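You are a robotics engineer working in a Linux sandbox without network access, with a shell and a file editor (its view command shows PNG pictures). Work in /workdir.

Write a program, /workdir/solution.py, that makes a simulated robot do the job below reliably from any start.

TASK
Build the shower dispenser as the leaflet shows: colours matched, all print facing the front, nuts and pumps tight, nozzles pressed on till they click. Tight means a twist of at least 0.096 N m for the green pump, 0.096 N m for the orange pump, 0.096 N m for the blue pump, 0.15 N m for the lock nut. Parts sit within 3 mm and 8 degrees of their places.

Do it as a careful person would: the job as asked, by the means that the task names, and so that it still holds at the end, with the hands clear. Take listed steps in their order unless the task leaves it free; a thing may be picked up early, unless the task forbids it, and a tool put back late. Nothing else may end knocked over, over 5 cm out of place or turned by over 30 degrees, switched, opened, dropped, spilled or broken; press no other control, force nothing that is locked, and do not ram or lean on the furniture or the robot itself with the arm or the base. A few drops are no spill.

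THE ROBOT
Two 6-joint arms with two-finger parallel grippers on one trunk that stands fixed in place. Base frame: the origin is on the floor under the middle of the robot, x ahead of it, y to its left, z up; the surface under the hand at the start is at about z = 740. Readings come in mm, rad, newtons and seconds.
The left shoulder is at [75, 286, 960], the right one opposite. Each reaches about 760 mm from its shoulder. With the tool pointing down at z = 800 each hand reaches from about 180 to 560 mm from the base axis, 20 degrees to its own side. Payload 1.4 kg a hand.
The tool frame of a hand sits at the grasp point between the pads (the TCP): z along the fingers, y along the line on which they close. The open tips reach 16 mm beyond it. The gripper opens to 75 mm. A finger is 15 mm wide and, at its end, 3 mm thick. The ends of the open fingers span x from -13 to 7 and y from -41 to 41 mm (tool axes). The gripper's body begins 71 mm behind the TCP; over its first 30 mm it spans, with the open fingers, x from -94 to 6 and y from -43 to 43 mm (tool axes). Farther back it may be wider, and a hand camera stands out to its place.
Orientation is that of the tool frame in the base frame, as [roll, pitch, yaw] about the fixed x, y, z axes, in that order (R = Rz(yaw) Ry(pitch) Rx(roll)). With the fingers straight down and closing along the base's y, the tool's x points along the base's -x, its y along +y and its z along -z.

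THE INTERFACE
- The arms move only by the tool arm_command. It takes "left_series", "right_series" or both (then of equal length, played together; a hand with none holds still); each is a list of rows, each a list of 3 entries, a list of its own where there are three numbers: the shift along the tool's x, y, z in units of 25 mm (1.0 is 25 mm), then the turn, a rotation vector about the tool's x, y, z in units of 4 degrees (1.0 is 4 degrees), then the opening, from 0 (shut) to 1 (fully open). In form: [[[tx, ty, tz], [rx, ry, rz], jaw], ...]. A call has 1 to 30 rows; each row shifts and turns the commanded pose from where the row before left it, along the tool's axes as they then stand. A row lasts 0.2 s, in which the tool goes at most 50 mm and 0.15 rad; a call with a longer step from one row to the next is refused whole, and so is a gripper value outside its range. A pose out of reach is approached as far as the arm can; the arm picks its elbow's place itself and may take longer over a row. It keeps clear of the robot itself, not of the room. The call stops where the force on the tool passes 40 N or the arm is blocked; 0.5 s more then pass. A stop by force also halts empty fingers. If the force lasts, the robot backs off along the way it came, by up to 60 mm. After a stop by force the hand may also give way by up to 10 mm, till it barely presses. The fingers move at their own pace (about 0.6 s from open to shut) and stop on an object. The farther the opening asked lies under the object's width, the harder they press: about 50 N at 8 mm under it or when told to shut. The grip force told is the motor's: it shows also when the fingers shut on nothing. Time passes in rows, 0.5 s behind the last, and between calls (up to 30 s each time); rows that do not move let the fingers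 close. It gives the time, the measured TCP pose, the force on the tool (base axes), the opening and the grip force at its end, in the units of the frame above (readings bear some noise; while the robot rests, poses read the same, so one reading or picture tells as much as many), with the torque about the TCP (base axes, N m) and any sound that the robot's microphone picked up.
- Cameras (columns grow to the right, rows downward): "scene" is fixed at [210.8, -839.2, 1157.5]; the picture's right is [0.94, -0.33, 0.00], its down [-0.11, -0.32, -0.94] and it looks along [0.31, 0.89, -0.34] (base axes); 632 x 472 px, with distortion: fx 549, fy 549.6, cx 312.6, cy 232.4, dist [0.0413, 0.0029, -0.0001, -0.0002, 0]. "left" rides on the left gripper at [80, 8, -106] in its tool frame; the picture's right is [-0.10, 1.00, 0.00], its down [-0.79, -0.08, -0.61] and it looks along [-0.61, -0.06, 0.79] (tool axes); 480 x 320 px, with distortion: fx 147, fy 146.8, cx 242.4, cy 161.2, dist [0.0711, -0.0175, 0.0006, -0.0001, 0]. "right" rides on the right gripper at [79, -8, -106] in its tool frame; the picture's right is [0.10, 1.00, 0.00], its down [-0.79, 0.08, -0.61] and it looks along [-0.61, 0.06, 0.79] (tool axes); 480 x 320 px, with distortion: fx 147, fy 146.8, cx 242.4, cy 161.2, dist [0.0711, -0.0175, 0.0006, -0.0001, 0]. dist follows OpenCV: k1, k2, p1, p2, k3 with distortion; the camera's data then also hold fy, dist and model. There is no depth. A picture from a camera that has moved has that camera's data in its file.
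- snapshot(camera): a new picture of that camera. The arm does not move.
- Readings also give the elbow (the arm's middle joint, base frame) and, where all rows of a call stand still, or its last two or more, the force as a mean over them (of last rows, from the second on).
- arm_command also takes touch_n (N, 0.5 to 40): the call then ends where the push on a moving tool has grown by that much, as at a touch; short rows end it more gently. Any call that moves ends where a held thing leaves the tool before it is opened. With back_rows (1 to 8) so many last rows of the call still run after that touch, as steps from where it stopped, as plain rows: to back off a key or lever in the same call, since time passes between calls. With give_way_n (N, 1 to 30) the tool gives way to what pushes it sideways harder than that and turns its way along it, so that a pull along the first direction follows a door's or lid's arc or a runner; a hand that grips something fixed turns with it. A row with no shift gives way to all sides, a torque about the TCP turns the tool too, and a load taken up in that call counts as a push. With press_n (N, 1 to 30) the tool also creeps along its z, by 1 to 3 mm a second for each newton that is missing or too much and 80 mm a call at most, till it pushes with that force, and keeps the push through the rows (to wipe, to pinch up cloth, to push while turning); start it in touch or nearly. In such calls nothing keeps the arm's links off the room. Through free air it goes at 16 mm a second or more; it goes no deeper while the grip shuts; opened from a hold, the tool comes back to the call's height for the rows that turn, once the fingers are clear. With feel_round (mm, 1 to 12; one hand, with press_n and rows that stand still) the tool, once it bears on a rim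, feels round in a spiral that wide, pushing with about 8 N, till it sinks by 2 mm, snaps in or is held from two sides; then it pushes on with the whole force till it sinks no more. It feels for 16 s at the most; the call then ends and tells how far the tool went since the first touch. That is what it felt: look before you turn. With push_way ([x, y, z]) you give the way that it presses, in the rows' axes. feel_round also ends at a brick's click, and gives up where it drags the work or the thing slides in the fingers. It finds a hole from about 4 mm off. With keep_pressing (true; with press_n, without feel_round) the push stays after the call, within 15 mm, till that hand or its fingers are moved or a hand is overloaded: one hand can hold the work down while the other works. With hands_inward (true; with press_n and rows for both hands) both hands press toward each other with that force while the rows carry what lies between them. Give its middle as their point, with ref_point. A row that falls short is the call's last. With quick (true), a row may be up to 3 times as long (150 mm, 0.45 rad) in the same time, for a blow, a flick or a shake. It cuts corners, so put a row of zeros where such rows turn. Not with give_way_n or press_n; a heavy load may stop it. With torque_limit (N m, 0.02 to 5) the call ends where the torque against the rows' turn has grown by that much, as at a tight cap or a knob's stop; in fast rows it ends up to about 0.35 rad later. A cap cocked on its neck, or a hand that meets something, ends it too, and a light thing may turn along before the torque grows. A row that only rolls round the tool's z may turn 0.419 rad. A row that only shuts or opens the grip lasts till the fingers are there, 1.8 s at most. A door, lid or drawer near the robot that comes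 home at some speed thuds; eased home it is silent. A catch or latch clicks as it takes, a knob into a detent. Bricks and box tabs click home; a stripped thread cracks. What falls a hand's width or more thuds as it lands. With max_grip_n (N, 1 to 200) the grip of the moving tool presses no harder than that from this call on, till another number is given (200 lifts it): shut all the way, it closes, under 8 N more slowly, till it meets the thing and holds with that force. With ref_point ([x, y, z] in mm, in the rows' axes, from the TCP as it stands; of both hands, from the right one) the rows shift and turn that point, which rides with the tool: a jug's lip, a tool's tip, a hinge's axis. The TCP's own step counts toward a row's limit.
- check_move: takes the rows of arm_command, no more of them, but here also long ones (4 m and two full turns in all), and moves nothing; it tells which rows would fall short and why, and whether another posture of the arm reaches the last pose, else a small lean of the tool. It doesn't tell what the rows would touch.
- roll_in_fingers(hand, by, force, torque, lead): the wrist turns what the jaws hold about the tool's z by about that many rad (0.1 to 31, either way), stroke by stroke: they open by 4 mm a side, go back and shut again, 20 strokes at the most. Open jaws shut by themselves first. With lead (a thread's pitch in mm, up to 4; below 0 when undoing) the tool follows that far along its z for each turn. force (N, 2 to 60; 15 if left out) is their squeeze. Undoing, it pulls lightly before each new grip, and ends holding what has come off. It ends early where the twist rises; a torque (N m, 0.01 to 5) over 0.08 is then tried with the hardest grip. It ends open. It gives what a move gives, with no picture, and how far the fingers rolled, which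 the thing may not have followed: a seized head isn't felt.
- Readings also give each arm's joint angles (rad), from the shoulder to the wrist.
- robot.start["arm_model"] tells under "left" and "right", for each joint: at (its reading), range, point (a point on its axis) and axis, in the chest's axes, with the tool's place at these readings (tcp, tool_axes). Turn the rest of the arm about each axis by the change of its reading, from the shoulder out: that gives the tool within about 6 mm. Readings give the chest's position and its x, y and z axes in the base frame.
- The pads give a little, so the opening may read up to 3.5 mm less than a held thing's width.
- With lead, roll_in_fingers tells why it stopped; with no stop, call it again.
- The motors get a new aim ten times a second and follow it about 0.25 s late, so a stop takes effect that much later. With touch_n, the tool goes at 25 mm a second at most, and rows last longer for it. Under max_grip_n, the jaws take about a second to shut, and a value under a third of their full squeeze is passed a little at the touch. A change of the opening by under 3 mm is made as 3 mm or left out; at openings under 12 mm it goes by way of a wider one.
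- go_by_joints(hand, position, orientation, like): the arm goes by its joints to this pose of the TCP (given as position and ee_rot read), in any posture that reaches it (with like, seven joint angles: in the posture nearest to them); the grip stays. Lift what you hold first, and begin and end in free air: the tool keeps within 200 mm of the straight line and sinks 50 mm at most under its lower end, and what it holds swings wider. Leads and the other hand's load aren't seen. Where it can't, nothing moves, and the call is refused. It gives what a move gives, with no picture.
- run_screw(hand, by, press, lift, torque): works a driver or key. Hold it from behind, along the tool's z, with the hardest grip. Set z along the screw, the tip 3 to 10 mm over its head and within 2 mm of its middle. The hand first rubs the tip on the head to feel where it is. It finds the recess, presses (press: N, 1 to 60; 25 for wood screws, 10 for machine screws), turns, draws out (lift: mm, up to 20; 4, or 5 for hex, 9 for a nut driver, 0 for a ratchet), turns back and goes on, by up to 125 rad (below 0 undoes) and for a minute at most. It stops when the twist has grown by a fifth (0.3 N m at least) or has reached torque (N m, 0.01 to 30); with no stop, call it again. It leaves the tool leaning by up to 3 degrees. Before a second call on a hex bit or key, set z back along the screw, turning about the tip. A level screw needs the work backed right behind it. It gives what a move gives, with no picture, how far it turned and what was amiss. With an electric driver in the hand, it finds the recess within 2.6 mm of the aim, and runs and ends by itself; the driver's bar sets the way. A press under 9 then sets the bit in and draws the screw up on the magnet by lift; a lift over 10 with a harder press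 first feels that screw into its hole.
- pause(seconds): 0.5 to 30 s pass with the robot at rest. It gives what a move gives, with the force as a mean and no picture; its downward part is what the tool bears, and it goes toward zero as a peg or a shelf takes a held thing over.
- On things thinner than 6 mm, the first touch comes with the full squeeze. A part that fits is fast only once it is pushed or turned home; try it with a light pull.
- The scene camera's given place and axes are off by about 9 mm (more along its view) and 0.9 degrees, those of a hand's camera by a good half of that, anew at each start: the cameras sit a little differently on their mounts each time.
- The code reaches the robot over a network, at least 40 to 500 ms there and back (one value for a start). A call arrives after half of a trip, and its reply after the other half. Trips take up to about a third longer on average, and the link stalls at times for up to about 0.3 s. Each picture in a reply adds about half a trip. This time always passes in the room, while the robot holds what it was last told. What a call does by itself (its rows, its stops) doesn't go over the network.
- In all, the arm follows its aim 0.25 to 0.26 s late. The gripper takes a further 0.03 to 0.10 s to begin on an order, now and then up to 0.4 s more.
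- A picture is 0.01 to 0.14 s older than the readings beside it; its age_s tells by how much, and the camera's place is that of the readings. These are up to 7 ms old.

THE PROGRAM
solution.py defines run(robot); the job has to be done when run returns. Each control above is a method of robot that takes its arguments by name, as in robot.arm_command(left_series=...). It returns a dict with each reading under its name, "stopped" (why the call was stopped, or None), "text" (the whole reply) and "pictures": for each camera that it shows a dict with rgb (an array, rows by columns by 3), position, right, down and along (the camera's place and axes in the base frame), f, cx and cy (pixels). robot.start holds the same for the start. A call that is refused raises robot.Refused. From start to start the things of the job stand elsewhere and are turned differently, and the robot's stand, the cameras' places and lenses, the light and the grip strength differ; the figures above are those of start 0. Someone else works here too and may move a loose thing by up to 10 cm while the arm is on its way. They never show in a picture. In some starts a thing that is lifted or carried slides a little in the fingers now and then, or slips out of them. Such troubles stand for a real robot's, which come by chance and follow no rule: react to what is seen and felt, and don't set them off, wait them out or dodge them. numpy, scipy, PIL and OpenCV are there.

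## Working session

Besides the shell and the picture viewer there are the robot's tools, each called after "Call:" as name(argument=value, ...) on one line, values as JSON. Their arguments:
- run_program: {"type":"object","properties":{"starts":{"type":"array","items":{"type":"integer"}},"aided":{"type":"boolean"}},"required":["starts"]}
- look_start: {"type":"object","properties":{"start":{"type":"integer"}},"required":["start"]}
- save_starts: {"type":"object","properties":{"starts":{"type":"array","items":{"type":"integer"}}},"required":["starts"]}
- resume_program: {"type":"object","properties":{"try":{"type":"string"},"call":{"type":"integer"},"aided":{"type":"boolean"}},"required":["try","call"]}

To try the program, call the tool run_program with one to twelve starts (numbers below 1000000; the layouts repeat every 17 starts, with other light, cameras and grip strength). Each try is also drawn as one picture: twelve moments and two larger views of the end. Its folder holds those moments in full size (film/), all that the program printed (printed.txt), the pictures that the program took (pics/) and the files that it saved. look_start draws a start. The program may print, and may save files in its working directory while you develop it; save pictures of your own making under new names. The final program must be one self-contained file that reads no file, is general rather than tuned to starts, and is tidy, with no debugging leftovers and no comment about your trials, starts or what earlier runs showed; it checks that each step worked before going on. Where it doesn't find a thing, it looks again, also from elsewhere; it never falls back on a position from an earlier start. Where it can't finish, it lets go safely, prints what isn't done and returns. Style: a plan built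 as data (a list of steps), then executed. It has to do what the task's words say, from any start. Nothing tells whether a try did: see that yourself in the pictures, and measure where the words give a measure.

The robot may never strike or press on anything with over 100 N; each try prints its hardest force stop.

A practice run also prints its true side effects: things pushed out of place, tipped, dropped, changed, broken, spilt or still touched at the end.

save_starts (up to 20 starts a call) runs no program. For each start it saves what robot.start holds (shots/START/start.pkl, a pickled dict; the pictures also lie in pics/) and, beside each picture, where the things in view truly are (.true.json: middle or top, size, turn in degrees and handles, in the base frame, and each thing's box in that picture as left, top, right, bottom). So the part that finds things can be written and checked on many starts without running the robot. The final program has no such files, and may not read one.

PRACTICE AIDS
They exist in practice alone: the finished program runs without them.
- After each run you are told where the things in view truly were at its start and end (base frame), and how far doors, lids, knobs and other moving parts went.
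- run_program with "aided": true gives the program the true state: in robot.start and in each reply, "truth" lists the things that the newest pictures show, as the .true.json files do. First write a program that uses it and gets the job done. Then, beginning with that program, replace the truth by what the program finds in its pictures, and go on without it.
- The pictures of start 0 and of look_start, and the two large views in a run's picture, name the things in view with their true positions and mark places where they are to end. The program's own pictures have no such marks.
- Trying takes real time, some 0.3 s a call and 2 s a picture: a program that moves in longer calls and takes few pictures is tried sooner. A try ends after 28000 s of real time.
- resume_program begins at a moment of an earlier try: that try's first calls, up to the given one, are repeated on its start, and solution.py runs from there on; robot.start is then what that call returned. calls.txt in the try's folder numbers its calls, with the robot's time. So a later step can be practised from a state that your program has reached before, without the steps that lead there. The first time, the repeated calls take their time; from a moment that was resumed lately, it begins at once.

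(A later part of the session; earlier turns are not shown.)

```bash
cd /workdir && cat src/g_map.py src/k_find.py
```

```text
# ---------------------------------------------------------------- the map

RESTING = np.array([8, 8, 0.2, 0.002, 0.002, 0.15])
LOOSE = np.array([8, 8, 6, 0.2, 0.2, 0.2])
SLIDE = np.array([0.2, 0.03, 0.45, 0.002, 0.01, 0.002])     # between the pads; z is up, y the closing line
SLID = np.array([1, 0.08, 1.1, 0.005, 0.025, 0.005])
SWING = np.array([1.5, 0.1, 1.5, 0.01, 0.3, 0.01])
MODEL_ERROR = np.diag(np.array([0.2, 0.2, 0.2, 0.002, 0.002, 0.002]) ** 2)
HALO = 0.3      # pixels by which all outlines of a thing may seem too wide or too narrow
Edges = namedtuple("Edges", "points ways weights contrasts ridges outward")


def copied(values):
    return {name: value.copy() if isinstance(value, np.ndarray) else value for name, value in values.items()}


class Map:
    """Where the things are and how the arms truly lie, estimated together in one Kalman filter."""

    def __init__(self, start):
        self.arms = [Arm(name, start, k * ARM_SPREAD.size) for k, name in enumerate(("left", "right"))]
        self.things = make_things(2 * ARM_SPREAD.size)
        self.spread = np.diag(np.r_[np.tile(ARM_SPREAD.ravel(), 2), np.ones(6 * len(self.things))] ** 2)
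        self.random = np.random.default_rng(0)

    def known(self, *without):
        return [thing for thing in self.things.values() if thing.known and thing.base.known and thing not in without]

    def put(self, thing, pose, spread, parent=None):
        """Takes the thing to be at this pose, to within this spread in its parent's axes."""
        thing.parent, thing.known = parent, True
        thing.local = pose if parent is None else inverse(parent.pose) @ pose
        self.spread[thing.slot, :] = self.spread[:, thing.slot] = 0
        self.loosen(thing, spread)

    def lose(self, thing):
        """Keeps a thing's last pose only as a hint for the search."""
        thing.local, thing.parent, thing.known = thing.pose, None, False
        thing.votes = np.zeros_like(thing.votes)

    def remember(self):
        nodes = [self, *self.arms, *self.things.values()]
        return [(node, copied(vars(node))) for node in nodes]

    @staticmethod
    def recall(memory):
        for node, values in memory:
            vars(node).update(copied(values))

    def in_sight(self, eye, points, but=None):
        """Which of the points no known thing hides from the eye, but for one."""
        rays, depth = unit(points - eye), np.inf
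        for thing in (thing for thing in self.known() if thing.base is not but):
            depth = np.minimum(depth, thing.kind.cast(apply(inverse(thing.pose), eye), rays @ thing.pose[:3, :3])[0])
        return depth > norm(points - eye) - 2

    def loosen(self, thing, spread):
        """Adds to the doubt about a thing's pose; a held one slides between the pads and swings about them."""
        ways = np.eye(6) * spread
        if thing.parent in self.arms:
            up = unit(thing.parent.pose[2, :3] * [1, 0, 1])
            ways = lever(thing.local[:3, 3] - PAD) @ np.kron(np.eye(2), np.c_[np.cross(Y, up), Y, up]) @ ways
        self.spread[np.ix_(thing.slot, thing.slot)] += ways @ ways.T

    def effects(self, node):
        """How each unknown shifts and turns a thing or a tool, about the room's origin."""
        matrix = np.zeros((6, len(self.spread)))
        if isinstance(node, Arm):
            matrix[:, node.slot] = node.effects(node.tool_at, node.q)
        elif node is not None:
            axes = np.eye(3) if node.parent is None else node.parent.pose[:3, :3]
            matrix = self.effects(node.parent)
            matrix[:, node.slot] = lever(-node.pose[:3, 3]) @ np.kron(np.eye(2), axes)
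        return matrix

    def absorb(self, change):
        for arm in self.arms:
            arm.errors = arm.errors + change[arm.slot].reshape(ARM_SPREAD.shape)
        for thing in self.known():
            thing.local = nudged(thing.local, change[thing.slot])

    def enter(self, picture):
        """Forgets what held only for the posture of this arm's last picture."""
        arm = picture.arm
        keep, slot = np.exp(-norm(picture.q - arm.last_look) / 0.7), arm.slot.reshape(-1, 6)[WOBBLE]
        arm.last_look = picture.q
        arm.errors[WOBBLE] *= keep
        self.spread[slot, :] *= keep
        self.spread[:, slot] *= keep
        self.spread[slot, slot] += (1 - keep ** 2) * ARM_SPREAD[WOBBLE] ** 2
        picture.place()

    # ------------------------------------------------------------ searching by paint

    def scores(self, thing, backdrops, poses):
        """How well the paints in the pictures agree with the thing at each pose, at most 1."""
        parts = [part for part in self.things.values()
                 if part is thing or (part.base is thing and not thing.known and part.kind.radius > 60)]
        agreement, seen = np.sum([backdrop.evidence(part.kind, poses @ inverse(thing.pose) @ part.pose)
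                                  for part in parts for backdrop in backdrops], 0)
        scores = agreement / (seen + 0.2 * np.sqrt(len(backdrops)))
        return scores - (thing.kind.faces_us & (poses[:, 0, 1] < 0.5))

    def best_pose(self, thing, backdrops, poses, jitter, scales=(0.5, 0.3, 0.17, 0.1)):
        """The pose that agrees best with the pictures, starting from these; and its score."""
        middle = frame(thing.kind.middle)
        for scale in (*scales, 0):
            scores = self.scores(thing, backdrops, poses)
            order = np.argsort(-scores)[:12]
            best = poses[order[0]], scores[order[0]]
            steps = scale * self.random.standard_normal((25, len(order), 6)) @ jitter
            steps[0] = 0
            poses = (nudged(poses[order] @ middle, steps) @ inverse(middle)).reshape(-1, 4, 4)
        return best

    def search_resting(self, thing, backdrops, rest_, radius):
        """Looks for the thing in one of its ways of resting, within this radius of its last place."""
        mark, spots = thing.kind.marks[0], [np.zeros((0, 3))]
        centre = apply(rest_, mark.centre)
        for backdrop in backdrops:
            rays = backdrop.picture.rays(np.argwhere(backdrop.open_map(mark.paint)[::2, ::2] > 50)[:, ::-1] * 2.0)
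            eye, rays = backdrop.picture.pose[:3, 3], rays[rays[:, 2] < -0.1]
            points = eye + rays * (centre[2] - eye[2]) / rays[:, 2:]
            on_table = (np.abs(points[:, :2] - [550, 0]) < [400, 680]).all(1)
            spots.append(points[on_table & (norm((points - thing.middle)[:, :2]) < radius + thing.kind.radius)])
        cells, votes = np.unique((np.vstack(spots) / 8).round() * 8 * [1, 1, 0], axis=0, return_counts=True)
        if not len(cells):
            return None, 0
        count = int(np.clip(12 * len(cells), 400, 2500))
        chosen = cells[self.random.choice(len(cells), count, p=np.sqrt(votes) / np.sqrt(votes).sum())]
        poses = frame(chosen, about(Z, self.random.uniform(0, 2 * np.pi, count))) @ frame(-centre * [1, 1, 0]) @ rest_
        jitter = np.diag([8 + thing.kind.radius / 5, 8 + thing.kind.radius / 5, 0, 0, 0, 0.6])
        pose, _ = self.best_pose(thing, backdrops, poses, jitter)
        turned = nudged(pose @ frame(mark.centre), np.outer(np.arange(0, 360, 3) * DEG, np.eye(6)[5]))
        return self.best_pose(thing, backdrops, turned @ frame(-mark.centre), jitter / 4)

    def search_anyhow(self, thing, backdrops, radius):
        """Looks for the thing in any pose, where several pictures show its paint with nothing to explain it."""
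        mark, span = thing.kind.marks[0], np.arange(-radius, radius, 5)
        points = np.float32(grid(thing.middle[0] + span, thing.middle[1] + span, TABLE + np.arange(3, 190, 5)))
        votes = sum(backdrop.paint_at(mark.paint, points, norm(points - backdrop.picture.pose[:3, 3]) + 6)
                    for backdrop in backdrops)
        points = points[votes > max(1.3, 0.7 * votes.max())]
        if not len(points):
            return None, 0
        spots = points[self.random.choice(len(points), 100)]
        spots[::2] = [points[norm(points - spot) < norm(np.ptp(mark.points, axis=0))].mean(0) for spot in spots[::2]]
        turns = Rotation.random(3000, random_state=self.random).as_matrix()
        poses = frame(spots.repeat(30, 0), turns) @ frame(-mark.centre)
        jitter = np.diag([8, 8, 8, 0.6, 0.6, 0.6])
        pose, _ = self.best_pose(thing, backdrops, poses, jitter, (0.7, 0.5, 0.4, 0.3, 0.2))
        turned = frame(apply(pose, mark.centre), turns) @ frame(-mark.centre)
        return self.best_pose(thing, backdrops, np.concatenate([[pose], turned]), jitter, (0.4, 0.3, 0.2, 0.12, 0.07))

    # ------------------------------------------------------------ measuring by edges

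    def edge_points(self, picture, thing):
        """Points along those lines of the thing that show in the picture."""
        pose, eye = thing.pose, picture.pose[:3, 3]
        start, end, styles = thing.kind.lines(apply(inverse(pose), eye))
        lengths = np.minimum(norm(picture.pixels(apply(pose, start)) - picture.pixels(apply(pose, end))), 300) / 2.5
        counts = np.maximum(lengths.round(), 1).astype(int)
        points, line = subdivide(start, end, counts)
        ways, styles, weights = unit(end - start)[line], styles[line], np.minimum(lengths / counts, 1)[line]
        pixels, normals, _ = self.edge_geometry(picture, pose, points, ways)
        probes = pixels + normals * np.array([0, -0.7, 0.7, -2.5, 2.5])[:, None, None]
        depth, paint, hand = picture.cast(np.clip(probes, -50, picture.size + 50), self.known())
        keep = picture.shows(pixels) & (depth[0] > norm(apply(pose, points) - eye) - 0.8)
        keep &= (hand[1:3] == hand[3:]).all(0)
        keep &= (paint[1] != paint[2]) | (styles != Shape.EDGE) | (paint[1] == PAINTS.index("steel"))
        outward = np.sign(depth[2] - depth[1]) * (np.abs(depth[2] - depth[1]) > 8) * (styles == Shape.EDGE)
        values = points, ways, weights, CONTRASTS[paint[1], paint[2]], styles == Shape.RIDGE, outward
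        return Edges(*[value[keep] for value in values])

    @staticmethod
    def edge_geometry(picture, pose, points, ways):
        """Pixels and normals of edge points, and how a step of the thing moves them along the normals."""
        placed = apply(pose, points)
        pixels = picture.pixels(placed)
        slopes = (picture.pixels(placed + 0.01 * np.eye(3)[:, None]) - pixels) / 0.01
        normals = unit(np.einsum("kna,nk->na", slopes, ways @ pose[:3, :3].T))[:, ::-1] * [1, -1]
        pull = np.einsum("kna,na->nk", slopes, normals)
        return pixels, normals, np.c_[pull, np.cross(placed - pose[:3, 3], pull)]

    def fit(self, picture, thing, prior):
        """Moves the thing onto its edges in the picture; gives the fit's quality and its normal equations."""
        expected = thing.pose
        to_local = np.eye(4) if thing.parent is None else inverse(thing.parent.pose)
        edges = self.edge_points(picture, thing)
        if edges.weights.sum() < 6:
            return None
        slopes = self.edge_geometry(picture, expected, edges.points, edges.ways)[2]
        doubt = np.sqrt(((slopes @ prior) * slopes).sum(1).mean())
        if doubt > 2:
            at_middle = lever(thing.middle - expected[:3, 3])
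            jitter = 1.3 * np.linalg.cholesky(at_middle @ prior @ at_middle.T + 1e-9 * np.eye(6)).T
            steps = self.random.standard_normal((int(min(40 * doubt ** 2, 1200)), 6)) @ jitter
            poses = nudged(expected @ frame(thing.kind.middle), steps) @ frame(-thing.kind.middle)
            backdrop = Backdrop(picture, self.known(thing))
            thing.local = to_local @ self.best_pose(thing, [backdrop], poses, jitter)[0]
        prior = np.pad(prior, (0, 1)) + np.diag([0] * 6 + [HALO ** 2])
        for k, reach in enumerate([3, 3, 2, 2, 1.3, 1.3, 0.9, 0.9][0 if doubt > 2 else 3 if doubt > 0.9 else 5:]):
            if doubt > 0.9 and k % 2 == (doubt <= 2):
                edges = self.edge_points(picture, thing)
                if edges.weights.sum() < 6:
                    return None
            pixels, normals, slopes = self.edge_geometry(picture, thing.pose, edges.points, edges.ways)
            offsets, clarity = picture.edge_offsets(pixels, normals, edges.contrasts, edges.ridges, reach)
            slopes, step = np.c_[slopes, edges.outward], np.r_[step_between(expected, thing.pose), 0]
            offsets += slopes @ step
            trust = clarity * edges.weights / np.sqrt(1 + edges.weights.sum() / 60) / (0.55 * reach) ** 2
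            for _ in range(4):
                weighted = slopes.T * trust / (1 + ((offsets - slopes @ step) / (0.8 * reach)) ** 2) ** 2
                information, pull = weighted @ slopes, weighted @ offsets
                step = np.linalg.solve(np.eye(7) + prior @ information, prior @ pull)
            thing.local = to_local @ nudged(expected, step[:6])
        quality = (clarity * edges.weights) @ (np.abs(offsets - slopes @ step) < 0.8) / edges.weights.sum()
        shared = information[:6, 6] / (information[6, 6] + HALO ** -2)
        return quality, information[:6, :6] - np.outer(shared, information[6, :6]), pull[:6] - shared * pull[6]

    def measure(self, picture, thing, least=0.42):
        """Corrects the map by the thing's edges. Gives the fit's quality, or None if too little is in view."""
        if not len(thing.kind.edges) or not picture.shows(picture.pixels(thing.middle), -100):
            return None
        link = self.effects(thing)
        link[:, picture.arm.slot] -= picture.arm.effects(picture.arm.camera_at, picture.q)
        link = lever(thing.pose[:3, 3]) @ link
        prior, before = link @ self.spread @ link.T, thing.local
        result = self.fit(picture, thing, prior + MODEL_ERROR)
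        thing.local = before
        if result is None:
            return None
        quality, information, pull = result
        damping = np.linalg.inv(np.eye(6) + information @ (prior + MODEL_ERROR))
        surprise = (damping @ pull) @ (prior + MODEL_ERROR) @ (damping @ pull)
        if quality >= least and surprise < 40:
            gain = self.spread @ link.T @ damping
            self.spread -= gain @ information @ link @ self.spread
            self.spread = (self.spread + self.spread.T) / 2
            self.absorb(gain @ pull)
            picture.place()
            return quality
        return 0.0

    def take_in(self, picture, *wanted):
        """Measures the known things in a picture, these first; gives the quality of each one's fit."""
        self.enter(picture)
        others = sorted(self.known(*wanted), key=lambda thing: -len(thing.kind.marks) * thing.kind.radius)
        fits = {thing: self.measure(picture, thing, thing.kind.least if thing in wanted else 0.6) for thing in [*wanted, *others]}
        for thing in fits:
            if fits[thing] and (thing.parent is None or (thing.parent in self.arms and not thing.sure)):
                self.read_sign(picture, thing)
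        return fits

    def take_in_held(self, picture, load, *wanted):
        """The same with a load among the wanted things, which may have slid or swung in the fingers."""
        self.enter(picture)
        up, trials = unit(load.parent.pose[2, :3] * [1, 0, 1]), []
        guesses = [(load.local, SLIDE, 0), (load.gripped, 2 * SLIDE, 0.08), (load.local, SWING, 0.27)]     # with their doubts
        guesses += [(shifted(load.local, -drop * up), SLID, 0.14) for drop in (4, 8, 12, 16)]
        guesses += [(shifted(load.local, shift), SLID, 0.25) for shift in about(Y, np.arange(1, 8) * np.pi / 4) @ (-5 * up)]
        memory = self.remember()
        for local, spread, doubt in guesses:
            doubt *= 0.45 / load.kind.least     # faint things fit wrong poses more easily
            if not trials or trials[0][0] < 0.9 - doubt:
                load.local = local
                self.loosen(load, spread)
                quality = self.measure(picture, load, least=0.1) or 0
                trials.append((quality - doubt, load.local if doubt else local, spread))
                self.recall(memory)
                picture.place()
        _, load.local, spread = max(trials, key=lambda trial: trial[0])
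        self.loosen(load, spread)
        return self.take_in(picture, *wanted)

    def read_sign(self, picture, thing):
        """Lets a picture vote on which way round a thing is, and turns the thing's frame to the best twin."""
        sign, eye = thing.kind.sign, picture.pose[:3, 3]
        if sign is None or norm(eye - thing.middle) > sign.reach:
            return
        for twin, pose in enumerate(thing.pose @ sign.twins):
            to_eye, colours = apply(inverse(pose), eye) - sign.inner.mean(0), []
            facing = unit(to_eye) @ sign.normal
            for probes, share in ((sign.inner, 0.5), (sign.outer, 0.25)) if facing > 0.35 else ():
                points = apply(pose, probes)
                pixels = picture.pixels(points)
                seen = picture.shows(pixels)
                seen[seen] = picture.cast(pixels[seen], self.known())[0] > norm(eye - points[seen]) - 2
                if seen.mean() >= share:
                    colours.append(sample(picture.raw, pixels[seen]).mean(0) * picture.gain / SHADES[1])
            if len(colours) == 2:
                weight = min(1, 0.6 * facing * sign.reach / norm(to_eye)) ** 2
                thing.votes[twin] = np.clip(thing.votes[twin] + weight * sign.test(*colours), -2, 2)
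        thing.turn_to(thing.votes.argmax() if thing.votes.max() > thing.votes[0] + 0.25 else 0)

    # ------------------------------------------------------------ finding

    def guesses(self, thing, backdrops, radius, usual, likely):
        """Poses that the paints suggest, each with its score, its spread and how far-fetched it is, if that is known."""
        found = [(pose, self.scores(thing, backdrops, pose[None])[0] + 0.15, LOOSE / 5, 0) for pose in likely]
        for k, rest_ in enumerate(thing.kind.rests[:1 if usual else None]):
            guess = self.search_resting(thing, backdrops, rest_, radius)
            found.append((*guess, RESTING if len(backdrops) > 1 else RESTING * [3, 3, 1, 1, 1, 1], 0.03 * (k > 0)))
            if not usual and len(backdrops) > 1:
                found.append((*guess, LOOSE, None))
        if not usual and len(backdrops) > 1 and radius < 300:
            found.append((*self.search_anyhow(thing, backdrops, radius), LOOSE, None))
        return found

    def oddness(self, thing):
        """How far-fetched a pose is that is no way of resting: it needs another thing to lean on."""
        if height_of(thing.pose, thing.kind.corners) < -4:
            return 1.0
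        others = Space([other for other in self.known(thing) if other.parent not in self.arms])
        return 0.1 if others.room(shifted(thing.pose, 5 * Z)[None], kind_skin(thing.kind))[0] < 10 else 0.35

    def bears_out(self, thing, pictures):
        """Measures a thing in all pictures; gives the fits' mean quality, or zero if too many fail."""
        fits = []
        for picture in sorted(pictures, key=lambda picture: norm(picture.pose[:3, 3] - thing.middle)):
            self.enter(picture)
            fits.append(self.measure(picture, thing, thing.kind.least + 0.1))
        fits = np.array([fit for fit in fits if fit is not None] or [not len(thing.kind.edges)])
        return fits.mean() * (np.mean(fits > 0) >= 0.4)

    def find(self, thing, pictures, least=0.3, radius=np.inf, usual=False, likely=()):
        """Searches the pictures for a thing and checks it by its edges; says whether it is known now.

        With usual, only its usual way of resting is tried; likely poses are tried as well."""
        self.lose(thing)
        for picture in pictures:
            picture.place()
        backdrops, hint = [Backdrop(picture, self.known()) for picture in pictures], thing.pose
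        guesses, trials = self.guesses(thing, backdrops, radius, usual, likely), [(0, self.remember())]
        least = max(least, max(guess[1] for guess in guesses) - 0.2)
        for pose, score, spread, doubt in guesses:
            if score >= least:
                self.put(thing, pose, spread)
                if quality := self.bears_out(thing, pictures):
                    trials.append((quality + score - (self.oddness(thing) if doubt is None else doubt), self.remember()))
                self.recall(trials[0][1])
        self.recall(max(trials, key=lambda trial: trial[0])[1])
        if thing.known:
            thing.turn_like(hint)
            for picture in pictures:
                picture.place()
                self.read_sign(picture, thing)
        return thing.known


# ---------------------------------------------------------------- finding things

# Place of the tool, heading, pitch and roll, for the left arm; the right arm's are mirrored.
SURVEY = [((275, 330, 975), 0, -8, 0), ((340, 390, 965), 15, 0, 75), ((420, 310, 975), 5, 18, 0),
          ((345, 250, 960), -5, 0, -75), ((405, 70, 975), -25, 18, 0), ((290, 90, 980), -15, -8, 0),
          ((350, 140, 960), -25, 0, 65)]
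SECOND_SURVEY = [((380, 60, 960), -30, 5, -60), ((470, 200, 965), -10, 25, 70), ((330, 440, 965), 20, 0, -70),
                 ((450, 430, 975), 25, 25, 0), ((300, 220, 950), -15, -15, 40)]
LOOKOUTS = (240, -140, 820, -25, -15, -100), (600, 520, 1000, 25, 50, 100)      # the same, least and most
SEARCH_SPOTS = [(0, 0, 140)] * 5 + [(-90, 0, 240), (0, 120, 240), (90, 0, 240), (0, -120, 240)]     # x, y and radius
MOVED = np.array([2, 2, 0.2, 0.005, 0.005, 0.04])


class Finder(Rig):
    """Looks for the things, at the start and whenever one is not where it was."""

    area = np.array([[270, -300], [540, 300]])      # where things may be put aside: two corners

    def views(self, arm, views):
        mirror = np.array([1, arm.side, 1])
        return [arm.joints_for(aimed(place * mirror, heading * arm.side, pitch, roll * arm.side))
                for place, heading, pitch, roll in views]

    def survey(self):
        """Looks at the table from many sides with both hands, and finds all things."""
        for arm in self.arms:
            self.drive(arm, [arm.resting])
        pictures, things, fits = [], self.things, defaultdict(list)
        flasks = [things[f"{colour} flask"] for colour in COLOURS]
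        for views in (SURVEY, SECOND_SURVEY):
            for arm in self.arms:
                for q in self.views(arm, views):
                    with contextlib.suppress(Trouble):
                        self.travel(arm, q)
                    self.look(arm)
                    pictures.append(self.picture)
                    for thing in (things["stand"], things["bar"], *flasks):
                        if not thing.known:
                            self.map.find(thing, [self.picture], least=0.42, usual=True)
                        elif self.fits[thing] is not None:
                            fits[thing].append(self.fits[thing])
            for thing in fits:
                if np.mean(fits[thing]) < 0.3:
                    self.map.lose(thing)
            fits.clear()
            for usual, thing in itertools.product((True, False), [things["leaflet"], things["rack"], *flasks, things["holder"], *things.values()]):
                if not thing.known and thing.kind.marks:
                    self.map.find(thing, pictures, least=0.16 if thing is things["holder"] else 0.25, usual=usual)
            self.place_supports()
            if all(thing.known for thing in things.values()):
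                break
        places = np.array([thing.middle[:2] for thing in self.map.known()]).reshape(-1, 2)
        self.area = np.array([places.min(0, initial=300), places.max(0, initial=0)])
        for name in ("first nut", "second nut"):
            things[name].votes[0] += 1      # laid out for the job, they stand the right way up unless seen otherwise

    def place_supports(self):
        """The wood under the bar and under the nameplates is best told from what rests on it."""
        bar, plates = self.things["bar"], [self.things[f"{colour} nameplate"] for colour in COLOURS]
        if bar.known:
            self.map.put(self.things["cradle"], shifted(bar.pose, -10 * Z), RESTING / 10)
        if all(plate.known for plate in plates):
            middle = min(plates, key=lambda plate: sum(norm(plate.middle - other.middle) for other in plates))
            self.map.put(self.things["holder"], frame([*middle.middle[:2], TABLE], about(Z, yaw_of(middle.pose))), RESTING / 10)

    def postures(self):
        """For each arm, many postures to look from."""
        found = {}
        for arm in self.arms:
            x, y, z, heading, pitch, roll = self.map.random.uniform(*LOOKOUTS, (12000, 6)).T
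            outward = np.arctan2(y * arm.side - arm.root[1], x - arm.root[0]) / DEG
            q = arm.joints_for(aimed(np.c_[x, y * arm.side, z], outward + heading, pitch, roll))
            found[arm] = q[leeway(q) > 0.15]
        return found

    def lookouts(self, arm, target, normal, earlier):
        """Cost, arm, posture and eye of the best free views of a point: near, against its normal, and new."""
        q = self.postures[arm]
        tools, cameras = arm.tool_at(q), arm.camera_at(q)
        x, y, z = apply(inverse(cameras), target).T
        to_eye = cameras[:, :3, 3] - target
        facing = np.ones(len(q)) if normal is None else unit(to_eye) @ normal
        costs = norm(to_eye) / 100 + 2 * (1 - facing) + 0.3 * norm(q - arm.q) + (arm is not self.busy)
        for picture in earlier:
            costs += 3 * np.exp((unit(to_eye) @ unit(picture.pose[:3, 3] - target) - 1) / 0.15)
        good = (np.abs(x) < 0.9 * z) & (np.abs(y + 0.45 * z) < 0.3 * z) & (facing > 0.45) & (norm(to_eye) > 120)
        if not all(thing.known for thing in self.things.values() if thing.kind.grasps):
            good &= np.minimum(tools[:, 2, 3], cameras[:, 2, 3]) > TABLE + 165
        best = np.flatnonzero(good)[np.argsort(costs[good])][:250]
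        best = best[self.space().arm_room(arm, q[best], self.skin(arm)) >= 16][:60]
        return [(costs[k], arm, q[k], cameras[k, :3, 3]) for k in best]

    def go_to_view(self, points, normal=None, earlier=(), within=None):
        """Takes an empty hand to where its camera shows these points; says whether there is such a place."""
        choices = [choice for arm in self.arms if not self.held(arm) for choice in self.lookouts(arm, points.mean(0), normal, earlier)]
        choices = (choice for choice in sorted(choices, key=lambda choice: choice[0]) if self.map.in_sight(choice[3], points, within).mean() > 0.7)
        for _, arm, q, _ in itertools.islice(choices, 3):
            with contextlib.suppress(Trouble):
                self.travel(arm, q)
                return True
        return False

    def inspect(self, thing):
        """Looks at those sides of a thing that may bear its sign, until it is sure which one does."""
        sign = thing.kind.sign
        for pose in (thing.pose @ sign.twins)[thing.votes[0] - thing.votes <= SURE]:
            if not thing.sure and self.go_to_view(apply(pose, sign.inner[::3]), pose[:3, :3] @ sign.normal):
                self.is_there(self.busy, thing)

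    def add_view(self, point, pictures, within=None):
        """Adds a picture of a point from a new side; says whether there was one to be had."""
        if found := self.go_to_view(point[None], earlier=pictures, within=within):
            self.look(self.busy)
            pictures.append(self.picture)
        return found

    def holds_up(self, thing, likely):
        """Looks closely from several sides at a thing that was just found, and finds it once more in these views."""
        pictures, guess = [], thing.pose
        for _ in range(3):
            self.add_view(apply(thing.pose, thing.kind.marks[0].centre), pictures, within=thing)
        return len(pictures) < 2 or self.map.find(thing, pictures, least=0.28, radius=25, likely=[guess, *likely])

    def search(self, thing, pictures=(), likely=()):
        """Finds a thing anew: round its last place first, then farther and farther from it."""
        pictures, last = list(pictures), thing.middle
        if pictures and self.map.find(thing, pictures, least=0.42, radius=120) and self.holds_up(thing, likely):
            return
        self.map.lose(thing)
        space = self.space()
        for x, y, radius in SEARCH_SPOTS:
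            spot = last + [x, y, 0]
            spot[2] = max(space.maps[2][space.cells(spot)], TABLE) + 10
            thing.local = shifted(thing.local, last - thing.middle)
            if self.add_view(spot, pictures) and len(pictures) > 2:
                if self.map.find(thing, pictures, least=0.28, radius=radius, likely=likely) and self.holds_up(thing, likely):
                    return
        for arm in self.arms:
            if not self.held(arm):
                for q in self.views(arm, SURVEY):
                    self.travel(arm, q)
                    self.look(arm)
                    pictures.append(self.picture)
                if self.map.find(thing, pictures[-len(SURVEY):], least=0.25) and self.holds_up(thing, likely):
                    return
        raise Trouble(f"the {thing.name} was not found")

    def is_there(self, arm, thing):
        """Looks whether a loose thing still is about where it was, and finds it anew if not."""
        good = thing.kind.least + 0.12
        self.map.loosen(thing, MOVED)
        if self.look(arm, thing) and self.fits[thing] > good:
            return True
        self.map.loosen(thing, LOOSE * [1, 1, 0.2, 0.3, 0.3, 1])
        if (self.map.take_in(self.picture, thing)[thing] or 0) > good:
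            return True
        self.search(thing, [self.picture])
        return False
```

```bash
cd /workdir && cat src/h_space.py src/i_rig.py src/o_screw.py
```

```text
# ---------------------------------------------------------------- free space

PLATFORM_EDGE, PLATFORM_TOP = 168.0, 865.0


@functools.lru_cache(40)
def hand_skin(side, opening, corners=False):
    """Points on the hand, closer together towards the fingertips; or its corners alone."""
    solids = hand_solids(side, opening)
    if corners:
        return np.vstack([solid.corners for solid in solids])
    return np.vstack([solid.skin(5 if solid.centre[2] > -20 else 9) for solid in solids]).astype(np.float32)


@functools.cache
def kind_skin(kind):
    return np.vstack([solid.skin(7) for solid in kind.solids]).astype(np.float32)


class Space:
    """A height map of the things on the table, widened by several margins."""
    CELL, CORNER, CELLS = 2.0, np.array([60.0, -760.0]), np.array([450, 760])
    MARGINS = np.array([1, 3, 6, 10, 16, 50])

    def __init__(self, things):
        height = np.zeros(self.CELLS, np.float32)
        height[:int((PLATFORM_EDGE - self.CORNER[0]) / self.CELL)] = PLATFORM_TOP
        for thing in things:
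            for solid in thing.kind.solids:
                self.stamp(height, solid, thing.pose)
        self.maps = []
        for margin in self.MARGINS:
            disc = cv2.getStructuringElement(cv2.MORPH_ELLIPSE, [2 * int(margin / self.CELL) + 1] * 2)
            self.maps.append(cv2.dilate(height, disc) + np.float32(margin))
        self.maps = np.array(self.maps).reshape(len(self.MARGINS), -1)

    def stamp(self, height, solid, pose):
        corners = (apply(pose, solid.corners)[:, :2] - self.CORNER) / self.CELL
        low, high = np.clip([corners.min(0) - 1, corners.max(0) + 2], 0, self.CELLS).astype(int)
        cells = grid(np.arange(low[0], high[0]), np.arange(low[1], high[1]))
        planes = solid.planes @ inverse(pose)
        outside = ((cells + 0.5) * self.CELL + self.CORNER) @ planes[:, :2].T + planes[:, 3] - 0.8
        level = -outside / np.where(np.abs(planes[:, 2]) < 1e-6, 1e-6, planes[:, 2])
        top = np.where(planes[:, 2] > -1e-6, level, np.inf).min(1)
        there = top > np.where(planes[:, 2] > -1e-6, TABLE, level).max(1)
        np.maximum.at(height, tuple(cells[there].T), top[there] - 0.8)

    def cells(self, points):
        cells = np.clip((points[..., :2] - self.CORNER) / self.CELL, 0, self.CELLS - 1).astype(np.int32)
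        return cells[..., 0] * self.CELLS[1] + cells[..., 1]

    def room(self, poses, points):
        """For each pose, the widest margin that these points keep; 0 where they touch."""
        room = np.zeros(len(poses))
        for rows in np.array_split(np.arange(len(poses)), 1 + len(poses) // 200):
            placed = apply(poses[rows].astype(np.float32), points)
            cells, z = self.cells(placed), placed[..., 2]
            clear = z.min(1, initial=np.inf) > TABLE + 0.8
            for margin, height in zip(self.MARGINS[:-1], self.maps):
                clear[clear] = (z[clear] > height[cells[clear]]).all(1)
                room[rows[clear]] = margin
        return room

    def arm_room(self, arm, q, points):
        """The same for postures of an arm, with its wrist and forearm; the robot shuns its platform by its own readings."""
        tools, joints, _ = chain(arm.root, q)
        links = np.stack([joints[:, 4], joints[:, 3], joints[:, 2:4].mean(1)], 1)
        clear = (links[..., 2] > np.maximum(self.maps[-1][self.cells(links)], TABLE + 50)).all(1)
        near = clear & (tools[:, 0, 3] < PLATFORM_EDGE + 200) & (tools[:, 2, 3] < PLATFORM_TOP + 60)
        placed = apply(tools[near].astype(np.float32), points)
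        clear[near] = ((placed[..., 0] > PLATFORM_EDGE + 5) | (placed[..., 2] > PLATFORM_TOP + 5)).all(1)
        return self.room(arm.tool_at(q), points) * clear

    def route(self, arm, start, goal, points):
        """Postures to pass from one posture to another with these points of the hand and its load."""
        @functools.cache
        def room_between(a, b):
            a, b = np.array(a), np.array(b)
            q = np.linspace(a, b, 2 + int(np.abs(b - a) @ [500, 450, 350, 250, 200, 150] / 14))
            return self.arm_room(arm, q[1:], points).min()

        def ways_out(q):
            pose = arm.tool_at(q)
            inward = unit((arm.root - pose[:3, 3]) * [1, 1, 0])
            sideways = np.array([0 * X, 50 * inward, 120 * inward, -60 * inward, -90 * X])
            found = arm.joints_for(shifted(pose, np.vstack([sideways + rise * Z for rise in (0, 35, 70, 110, 160, 220)])))
            return [q, *found[1:][leeway(found[1:]) > 0.04]]

        ends = np.maximum(self.arm_room(arm, np.array([start, goal]), points), 0)
        hubs = [[], *[[np.r_[yaw, HOME[1:5], roll]] for yaw, roll in ((start[0], start[5]), (goal[0], goal[5]))]]
        routes = [np.array([start, a, *hub, b, goal]) for a in ways_out(start) for b in ways_out(goal) for hub in hubs]
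        routes.sort(key=lambda route: norm(np.diff(route, axis=0) * [4, 4, 3, 2, 2, 1]).sum())
        for margin in (16, 10, 6, 3):
            for route in routes:
                needs = [min(margin, ends[0]), *[margin] * (len(route) - 3), min(margin, ends[1])]
                if all(norm(b - a) < 1e-9 or room_between(tuple(a), tuple(b)) >= need
                       for a, b, need in zip(route, route[1:], needs)):
                    return [b for a, b in zip(route, route[1:]) if norm(b - a) > 1e-9]
        raise Trouble(f"no free way for the {arm.name} arm")


# ---------------------------------------------------------------- moving and looking

EMPTY = 5.5     # shut fingers that read less hold a thin thing or none
GIVE = 135.0    # mm by which the tool may trail its aim before the robot may give that aim up
SHORT = 30.0    # the same for the end of its path


def push(force=(0, 0, 0), torque=(0, 0, 0)):
    return np.r_[force, torque].astype(float)


class Rig:
    """The robot's controls, with the soft joints' lag made up for."""

    def __init__(self, robot):
        self.robot, self.map = robot, Map(robot.start)
        self.arms, self.things = self.map.arms, self.map.things
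        self.busy, self.astray, self.clicked, self.picture, self.fits = self.arms[0], True, False, None, {}

    def call(self, control, **arguments):
        try:
            reply = getattr(self.robot, control)(**arguments)
        except self.robot.Refused as refusal:
            raise Trouble(f"{control} was refused: {refusal}") from None
        self.clicked |= any(sound in reply["text"] for sound in ("click", "snap"))
        stopped, before = reply["stopped"], [arm.opening for arm in self.arms]
        for arm in self.arms:
            arm.read(reply)
        for arm, opening in zip(self.arms, before):
            load = self.held(arm)
            if load and arm.opening < EMPTY and (opening >= EMPTY or (arm is self.busy and "left the tool" in str(stopped))):
                self.map.lose(load)
                raise Trouble(f"the {load.name} slipped out of the fingers")
        if stopped:
            raise Stopped(f"the arm was stopped: {stopped}")

    def held(self, arm):
        return next((thing for thing in self.map.known() if thing.parent is arm), None)

    def look(self, arm, *wanted):
        """Takes a picture and corrects the map by it; says whether all wanted things were where expected."""
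        self.picture = Picture(self.robot.snapshot(camera=arm.name)["pictures"][arm.name], arm)
        arm.q = self.picture.q
        if (load := self.held(arm)) in wanted:
            self.fits = self.map.take_in_held(self.picture, load, *wanted)
            if not self.fits[load] and arm.opening < EMPTY:
                self.map.lose(load)
                raise Trouble(f"the {load.name} is not seen in the fingers")
        else:
            self.fits = self.map.take_in(self.picture, *wanted)
        return all(self.fits[thing] for thing in wanted)

    def send(self, arm, aims, jaws=None, **options):
        """Sends one row for each of these aims of the joints."""
        poses = chain(arm.root, np.array([arm.aim, *aims]))[0]
        steps = inverse(poses[:-1]) @ poses[1:]
        rows = list(map(list, zip((steps[:, :3, 3] / 25).round(9).tolist(), (turn_of(steps) / 4 / DEG).round(9).tolist(),
                                  jaws or [arm.jaw] * len(steps))))
        for part in np.array_split(np.arange(len(rows)), 1 + (len(rows) - 1) // 30):
            self.astray = True
            self.call("arm_command", **{f"{arm.name}_series": rows[part[0]:part[-1] + 1]}, **options)
            arm.aim = aims[part[-1]]
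            self.astray = arm.distance_to(arm.aim) > GIVE

    def rebase(self):
        """Makes the robot's aims and the ones reckoned here the same again, after a stop."""
        for arm in self.arms if self.astray else ():
            pose, arm.aim = chain(arm.root, arm.q)[0], arm.q
            self.call("go_by_joints", hand=arm.name, position=pose[:3, 3].tolist(),
                      orientation=Rotation.from_matrix(pose[:3, :3]).as_euler("xyz").tolist())
        self.astray = False

    def lead(self, arm, path, wrench):
        """How far the aims must lie beyond the joints to exert this wrench at the pads and bear the load."""
        load = self.held(arm)
        wrench = wrench + push(Z * load.kind.weight) if load else wrench
        return load_torques(arm.root, path, wrench, apply(chain(arm.root, path)[0], PAD)) / STIFFNESS + arm.droop

    def follow(self, arm, path, lead):
        """Sends a path of joint angles with this lead, and puts in rows where a step would be too long."""
        self.rebase()
        aims = np.vstack([arm.aim, path + lead])
        poses = chain(arm.root, aims)[0]
        steps = step_between(poses[:-1], poses[1:])
        counts = np.maximum(norm(steps[:, :3]) / 47, norm(steps[:, 3:]) / 0.145).astype(int) + 1
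        self.send(arm, np.vstack([np.linspace(a, b, n + 1)[1:] for a, b, n in zip(aims, aims[1:], counts)]))
        self.astray |= arm.distance_to(path[-1]) > SHORT

    def drag_along(self, arm, path, wrench=push()):
        """Follows a path with the aims ahead by what the joints' friction takes."""
        rates = np.diff(np.vstack([arm.q, path]), axis=0)
        self.follow(arm, path, self.lead(arm, path, wrench) + FRICTION * np.tanh(rates / 0.0005))

    @staticmethod
    def pace(poses, speed):
        """Shares of the way along these poses, one for each row, with a soft start and stop."""
        steps = step_between(poses[:-1], poses[1:])
        rows = len(steps) * max(norm(steps[:, :3]).max() / (0.2 * speed), norm(steps[:, 3:]).max() / 0.135)
        count = int(rows + min(rows, 1.2)) + 1
        pace = np.minimum(np.minimum(np.arange(1, count + 1) / 1.7, np.arange(count, 0, -1) / 2.2), 1)
        return np.cumsum(pace) / pace.sum()

    def drive(self, arm, goals, speed=215):
        """Moves the joints straight through these readings; speed is in mm a second."""
        legs = [start + np.outer(self.pace(chain(arm.root, np.linspace(start, end, 9))[0], speed), end - start)
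                for start, end in zip([arm.q, *goals], goals)]
        if legs:
            self.drag_along(arm, np.vstack(legs))

    def line(self, arm, pose, shares):
        path = arm.joints_for(between(arm.pose, pose, shares))
        if leeway(path[-1]) < 0:
            raise Trouble(f"the {arm.name} arm cannot reach that far")
        return path

    def glide(self, arm, pose, speed=100, wrench=push()):
        """Moves the tool in a straight line."""
        self.drag_along(arm, self.line(arm, pose, self.pace(np.array([arm.pose, pose]), speed)), wrench)

    def ease(self, arm, pose, speed=40, wrench=push()):
        """Moves the tool in a straight line with a dying tremble, which frees the joints from their friction."""
        shares = np.r_[self.pace(np.array([arm.pose, pose]), speed), np.ones(4)]
        shares = np.r_[shares, np.ones(max(9 - len(shares), 0))]
        left = np.arange(len(shares))[::-1]
        tremble = np.minimum(0.55 + 0.15 * left, 1.7) * (-1) ** left * (left > 0)
        path = self.line(arm, pose, shares)
        self.follow(arm, path, self.lead(arm, path, np.outer(shares, wrench)) + np.outer(tremble, FRICTION))

    def settle(self, arm, pose, speed=40):
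        """Eases to a pose in free air, and learns by how much the joints fall short there."""
        self.ease(arm, pose, speed)
        if -10 < arm.pose[2, 3] - pose[2, 3] < 6:
            arm.droop = np.clip(arm.droop + 0.6 * (arm.joints_for(pose) - arm.q), -2 * FRICTION, 2 * FRICTION)

    def come_down(self, arm, pose):
        """Comes down on a pose from close above it, in two goes if the first falls short."""
        if norm((pose - arm.pose)[:2, 3]) > 3:
            self.glide(arm, frame([*pose[:2, 3], arm.pose[2, 3] - 10], pose[:3, :3]))
        self.settle(arm, pose, speed=50)
        if norm((pose - arm.pose)[:3, 3]) > 2.5:
            self.settle(arm, pose)

    def feel(self, arm, poses, forces):
        """Goes through these poses, one for each row, trembling and pushing with these forces."""
        path, left = arm.joints_for(poses), np.arange(len(poses))[::-1]
        tremble = np.outer(1.5 * (-1) ** left * (left > 0), FRICTION)
        self.follow(arm, path, self.lead(arm, path, np.c_[forces, 0 * forces]) + tremble)

    def scrub(self, arm, pose, sideways, down):
        """Holds the aim at a pose and pushes down and all round in a spiral, with these forces."""
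        angles = np.arange(14) * 2 * np.pi / 4.6
        swell = sideways * np.interp(np.arange(14), [0, 7, 10, 13], [0.4, 1, 1, 0])
        twist = swell * np.sin(0.63 * angles) * self.held(arm).kind.corners[:, 0].max() / 1000
        wrenches = np.c_[swell * np.cos(angles), swell * np.sin(angles), np.full(14, -down), np.outer(twist, Z)]
        path = np.tile(arm.joints_for(pose), (14, 1))
        self.follow(arm, path, self.lead(arm, path, wrenches))

    def relax(self, arm):
        """Aims the joints where they are, so that the hand pushes no more."""
        self.rebase()
        self.follow(arm, np.linspace(arm.aim, arm.q, 3)[1:], 0)

    def grip(self, arm, opening, newtons=200):
        self.rebase()
        arm.jaw = float(np.clip(opening / 75, 0, 1))
        self.send(arm, [arm.aim], max_grip_n=newtons)

    def skin(self, arm):
        """Points on the hand and on what it holds."""
        load = self.held(arm)
        points = hand_skin(arm.side, round(arm.opening if load else max(arm.opening, 75 * arm.jaw)))
        return points if load is None else np.vstack([points, apply(load.local, kind_skin(load.kind))], dtype=np.float32)

    def space(self, *without):
        """What the hands must keep clear of; a lost stand counts at its last place."""
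        return Space([thing for thing in self.things.values()
                      if (thing.known or thing.name == "stand") and thing not in without and thing.parent not in self.arms])

    def travel(self, arm, goal):
        """Takes the other arm out of the way, and goes round all things to a posture."""
        self.busy, other, arm.droop = arm, self.arms[arm.side > 0], 0.0
        if np.abs(other.q - other.resting).max() > 0.1:
            self.drive(other, self.space().route(other, other.q, other.resting, self.skin(other)))
        self.drive(arm, self.space().route(arm, arm.q, goal, self.skin(arm)))


# ---------------------------------------------------------------- screwing and pressing

Thread = namedtuple("Thread", "width height newtons twist turns")
Winding = namedtuple("Winding", "arm pitch heading arc")
STROKE_GAP, STROKE_PACE = 3.0, 22.0     # mm on each side, and degrees for each row
IDLE_TWIST = 0.08                       # N m that the wrist's own friction may show


def pressing(arm, q):
    """The push of one newton downward, leant a little to spare the wrist; and the mm that the arm gives to it."""
    tools, points, _ = chain(arm.root, q)
    pads = apply(tools, PAD)
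    lean = unit(pads - points[..., 3, :]) * [1, 1, 0]
    force = lean / np.maximum(norm(lean) / 0.17, 1)[..., None] - Z
    wrench = np.concatenate([force, 0 * force], -1)
    bent = chain(arm.root, q + load_torques(arm.root, q, wrench, pads) / STIFFNESS)[0]
    return wrench, norm((bent - tools)[..., :3, 3])


def give_cost(arm, tools):
    """The cost of an arm's being too soft to press hard with its tool at these poses."""
    return 5 * np.maximum(pressing(arm, arm.joints_for(tools))[1] - 3.5, 0)


def grasps_round(axis, width, headings, pitch):
    return axis @ np.array([grasp.pose for grasp in pinches((0, 0, 0), width, headings, [pitch])])


class Fastener(Slider):
    """Turns nuts and pumps tight, stroke by stroke, and presses nozzles on."""

    def winding(self, axis, width):
        """The arm, lean and first heading that allow the longest clockwise stroke about an axis."""
        space, headings, choices = self.space(), np.arange(0, -360, -7.5), []
        for arm, pitch in itertools.product(self.arms, (0, 10, 20, 30, 40)):
            tools = grasps_round(axis, width, headings, pitch)
            q = arm.joints_for(tools)
            free = (leeway(q) > 0.07) & (leeway(arm.joints_for(shifted(tools, HOVER * Z))) > 0.03)
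            free[free] = space.arm_room(arm, q[free], hand_skin(arm.side, round(width + 2 * STROKE_GAP))) >= 1
            runs = np.array([np.argmin(np.r_[np.roll(free, -k), False]) for k in range(len(free))])
            choices.append(Winding(arm, pitch, headings[runs.argmax()], 7.5 * (runs.max() - 1)))
        best = max(choices, key=lambda choice: choice.arc - 1.5 * choice.pitch + 25 * (choice.arm is self.busy))
        if best.arc < 45:
            raise Trouble("no hand can turn there")
        return best

    def stroke(self, axis, thread, winding, back, arc):
        """Opens, turns back by so much, grips and turns on; the fingers slip before the thread takes harm.

        Gives the twist in N m at the stroke's end."""
        arm, pitch, heading, _ = winding
        returning = np.linspace(back, 0, 2 + int(back / STROKE_PACE))
        turning = np.r_[np.linspace(0, arc - 10, 2 + int(arc / STROKE_PACE)), arc - 3, arc]
        aims, jaws = [arm.aim], []
        for turns, down, jaw in ((returning, 0, (thread.width + 2 * STROKE_GAP) / 75), (turning, 2, 0.0)):
            path = arm.joints_for(grasps_round(axis, thread.width, heading - turns, pitch))
            lead = self.lead(arm, path[1:], push(-down * Z)) + FRICTION * np.tanh(np.diff(path, axis=0) / 0.0005)
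            aims += [aims[-1], *(path[1:] + lead)]
            jaws += [jaw] * len(path)
        arm.jaw = 0.0
        self.send(arm, aims[1:], jaws, quick=True, max_grip_n=thread.newtons)
        if abs(arm.opening - thread.width) > 3:
            raise Trouble("the fingers lost the thing that they were to turn")
        return (STIFFNESS[5] * (arm.q - arm.aim)[5] + arm.wrench[5]) / 2 - IDLE_TWIST

    def screw_down(self, thing, host, seat, thread):
        """Turns a part that sits on its thread until the twist shows twice that it is tight."""
        axis = seat @ frame(thread.height * Z)
        winding = self.winding(host.pose @ axis, thread.width)
        arm = winding.arm
        first = grasps_round(axis, thread.width, [winding.heading], winding.pitch)[0]
        arm.jaw = (thread.width + 2 * TAKING_GAP) / 75
        self.travel(arm, arm.joints_for(shifted(host.pose @ first, HOVER * Z)))
        self.check_work(arm, thing)
        self.come_down(arm, host.pose @ first)
        self.grip(arm, 0, thread.newtons)
        if abs(arm.opening - thread.width) > 3:
            self.map.lose(thing)
            raise Trouble(f"the {thing.name} is not on its thread")
        arc, turned, firm, lower = 0, 0, 0, 0.0
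        while firm < 2 and turned < 360 * (thread.turns + 2.5):
            back, arc = arc, 45 if firm else winding.arc
            twist = self.stroke(shifted(host.pose @ axis, -lower * Z), thread, winding, back, arc)
            lower = np.clip(lower + 0.5 * (arm.pose - host.pose @ first)[2, 3], -5, 6)
            turned, firm = turned + arc, firm + 1 if twist > thread.twist else 0
        self.let_go(arm, thing, host.pose @ seat, SEATED, host)
        if firm < 2:
            raise Trouble(f"the {thing.name} did not come tight")

    def press(self, arm):
        """Presses down, harder and harder as far as the arm's give allows, until it clicks; says whether it did."""
        path, self.clicked = arm.q[None], False
        with contextlib.suppress(Stopped):
            for newtons in (4, 9, 14, 20, 26, 32, 38):
                if not self.clicked and not self.astray and arm.distance_to(path[0]) < 10:
                    self.follow(arm, path, self.lead(arm, path, newtons * pressing(arm, path)[0]))
        self.astray = True
        with contextlib.suppress(Stopped):
            self.rebase()
        return self.clicked

    def grip_in_place(self, thing):
        """Grips a part where it sits, in the posture in which an arm is stiffest."""
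        carry = Carrier(self.arms, self.space(thing), thing, thing.pose[None], np.zeros((0, 4, 4)), give_cost).first_carry()
        if not carry or not self.close_on(thing, carry.arm, carry.grasp):
            self.map.lose(thing)
            raise Trouble(f"the {thing.name} could not be gripped where it sits")
```

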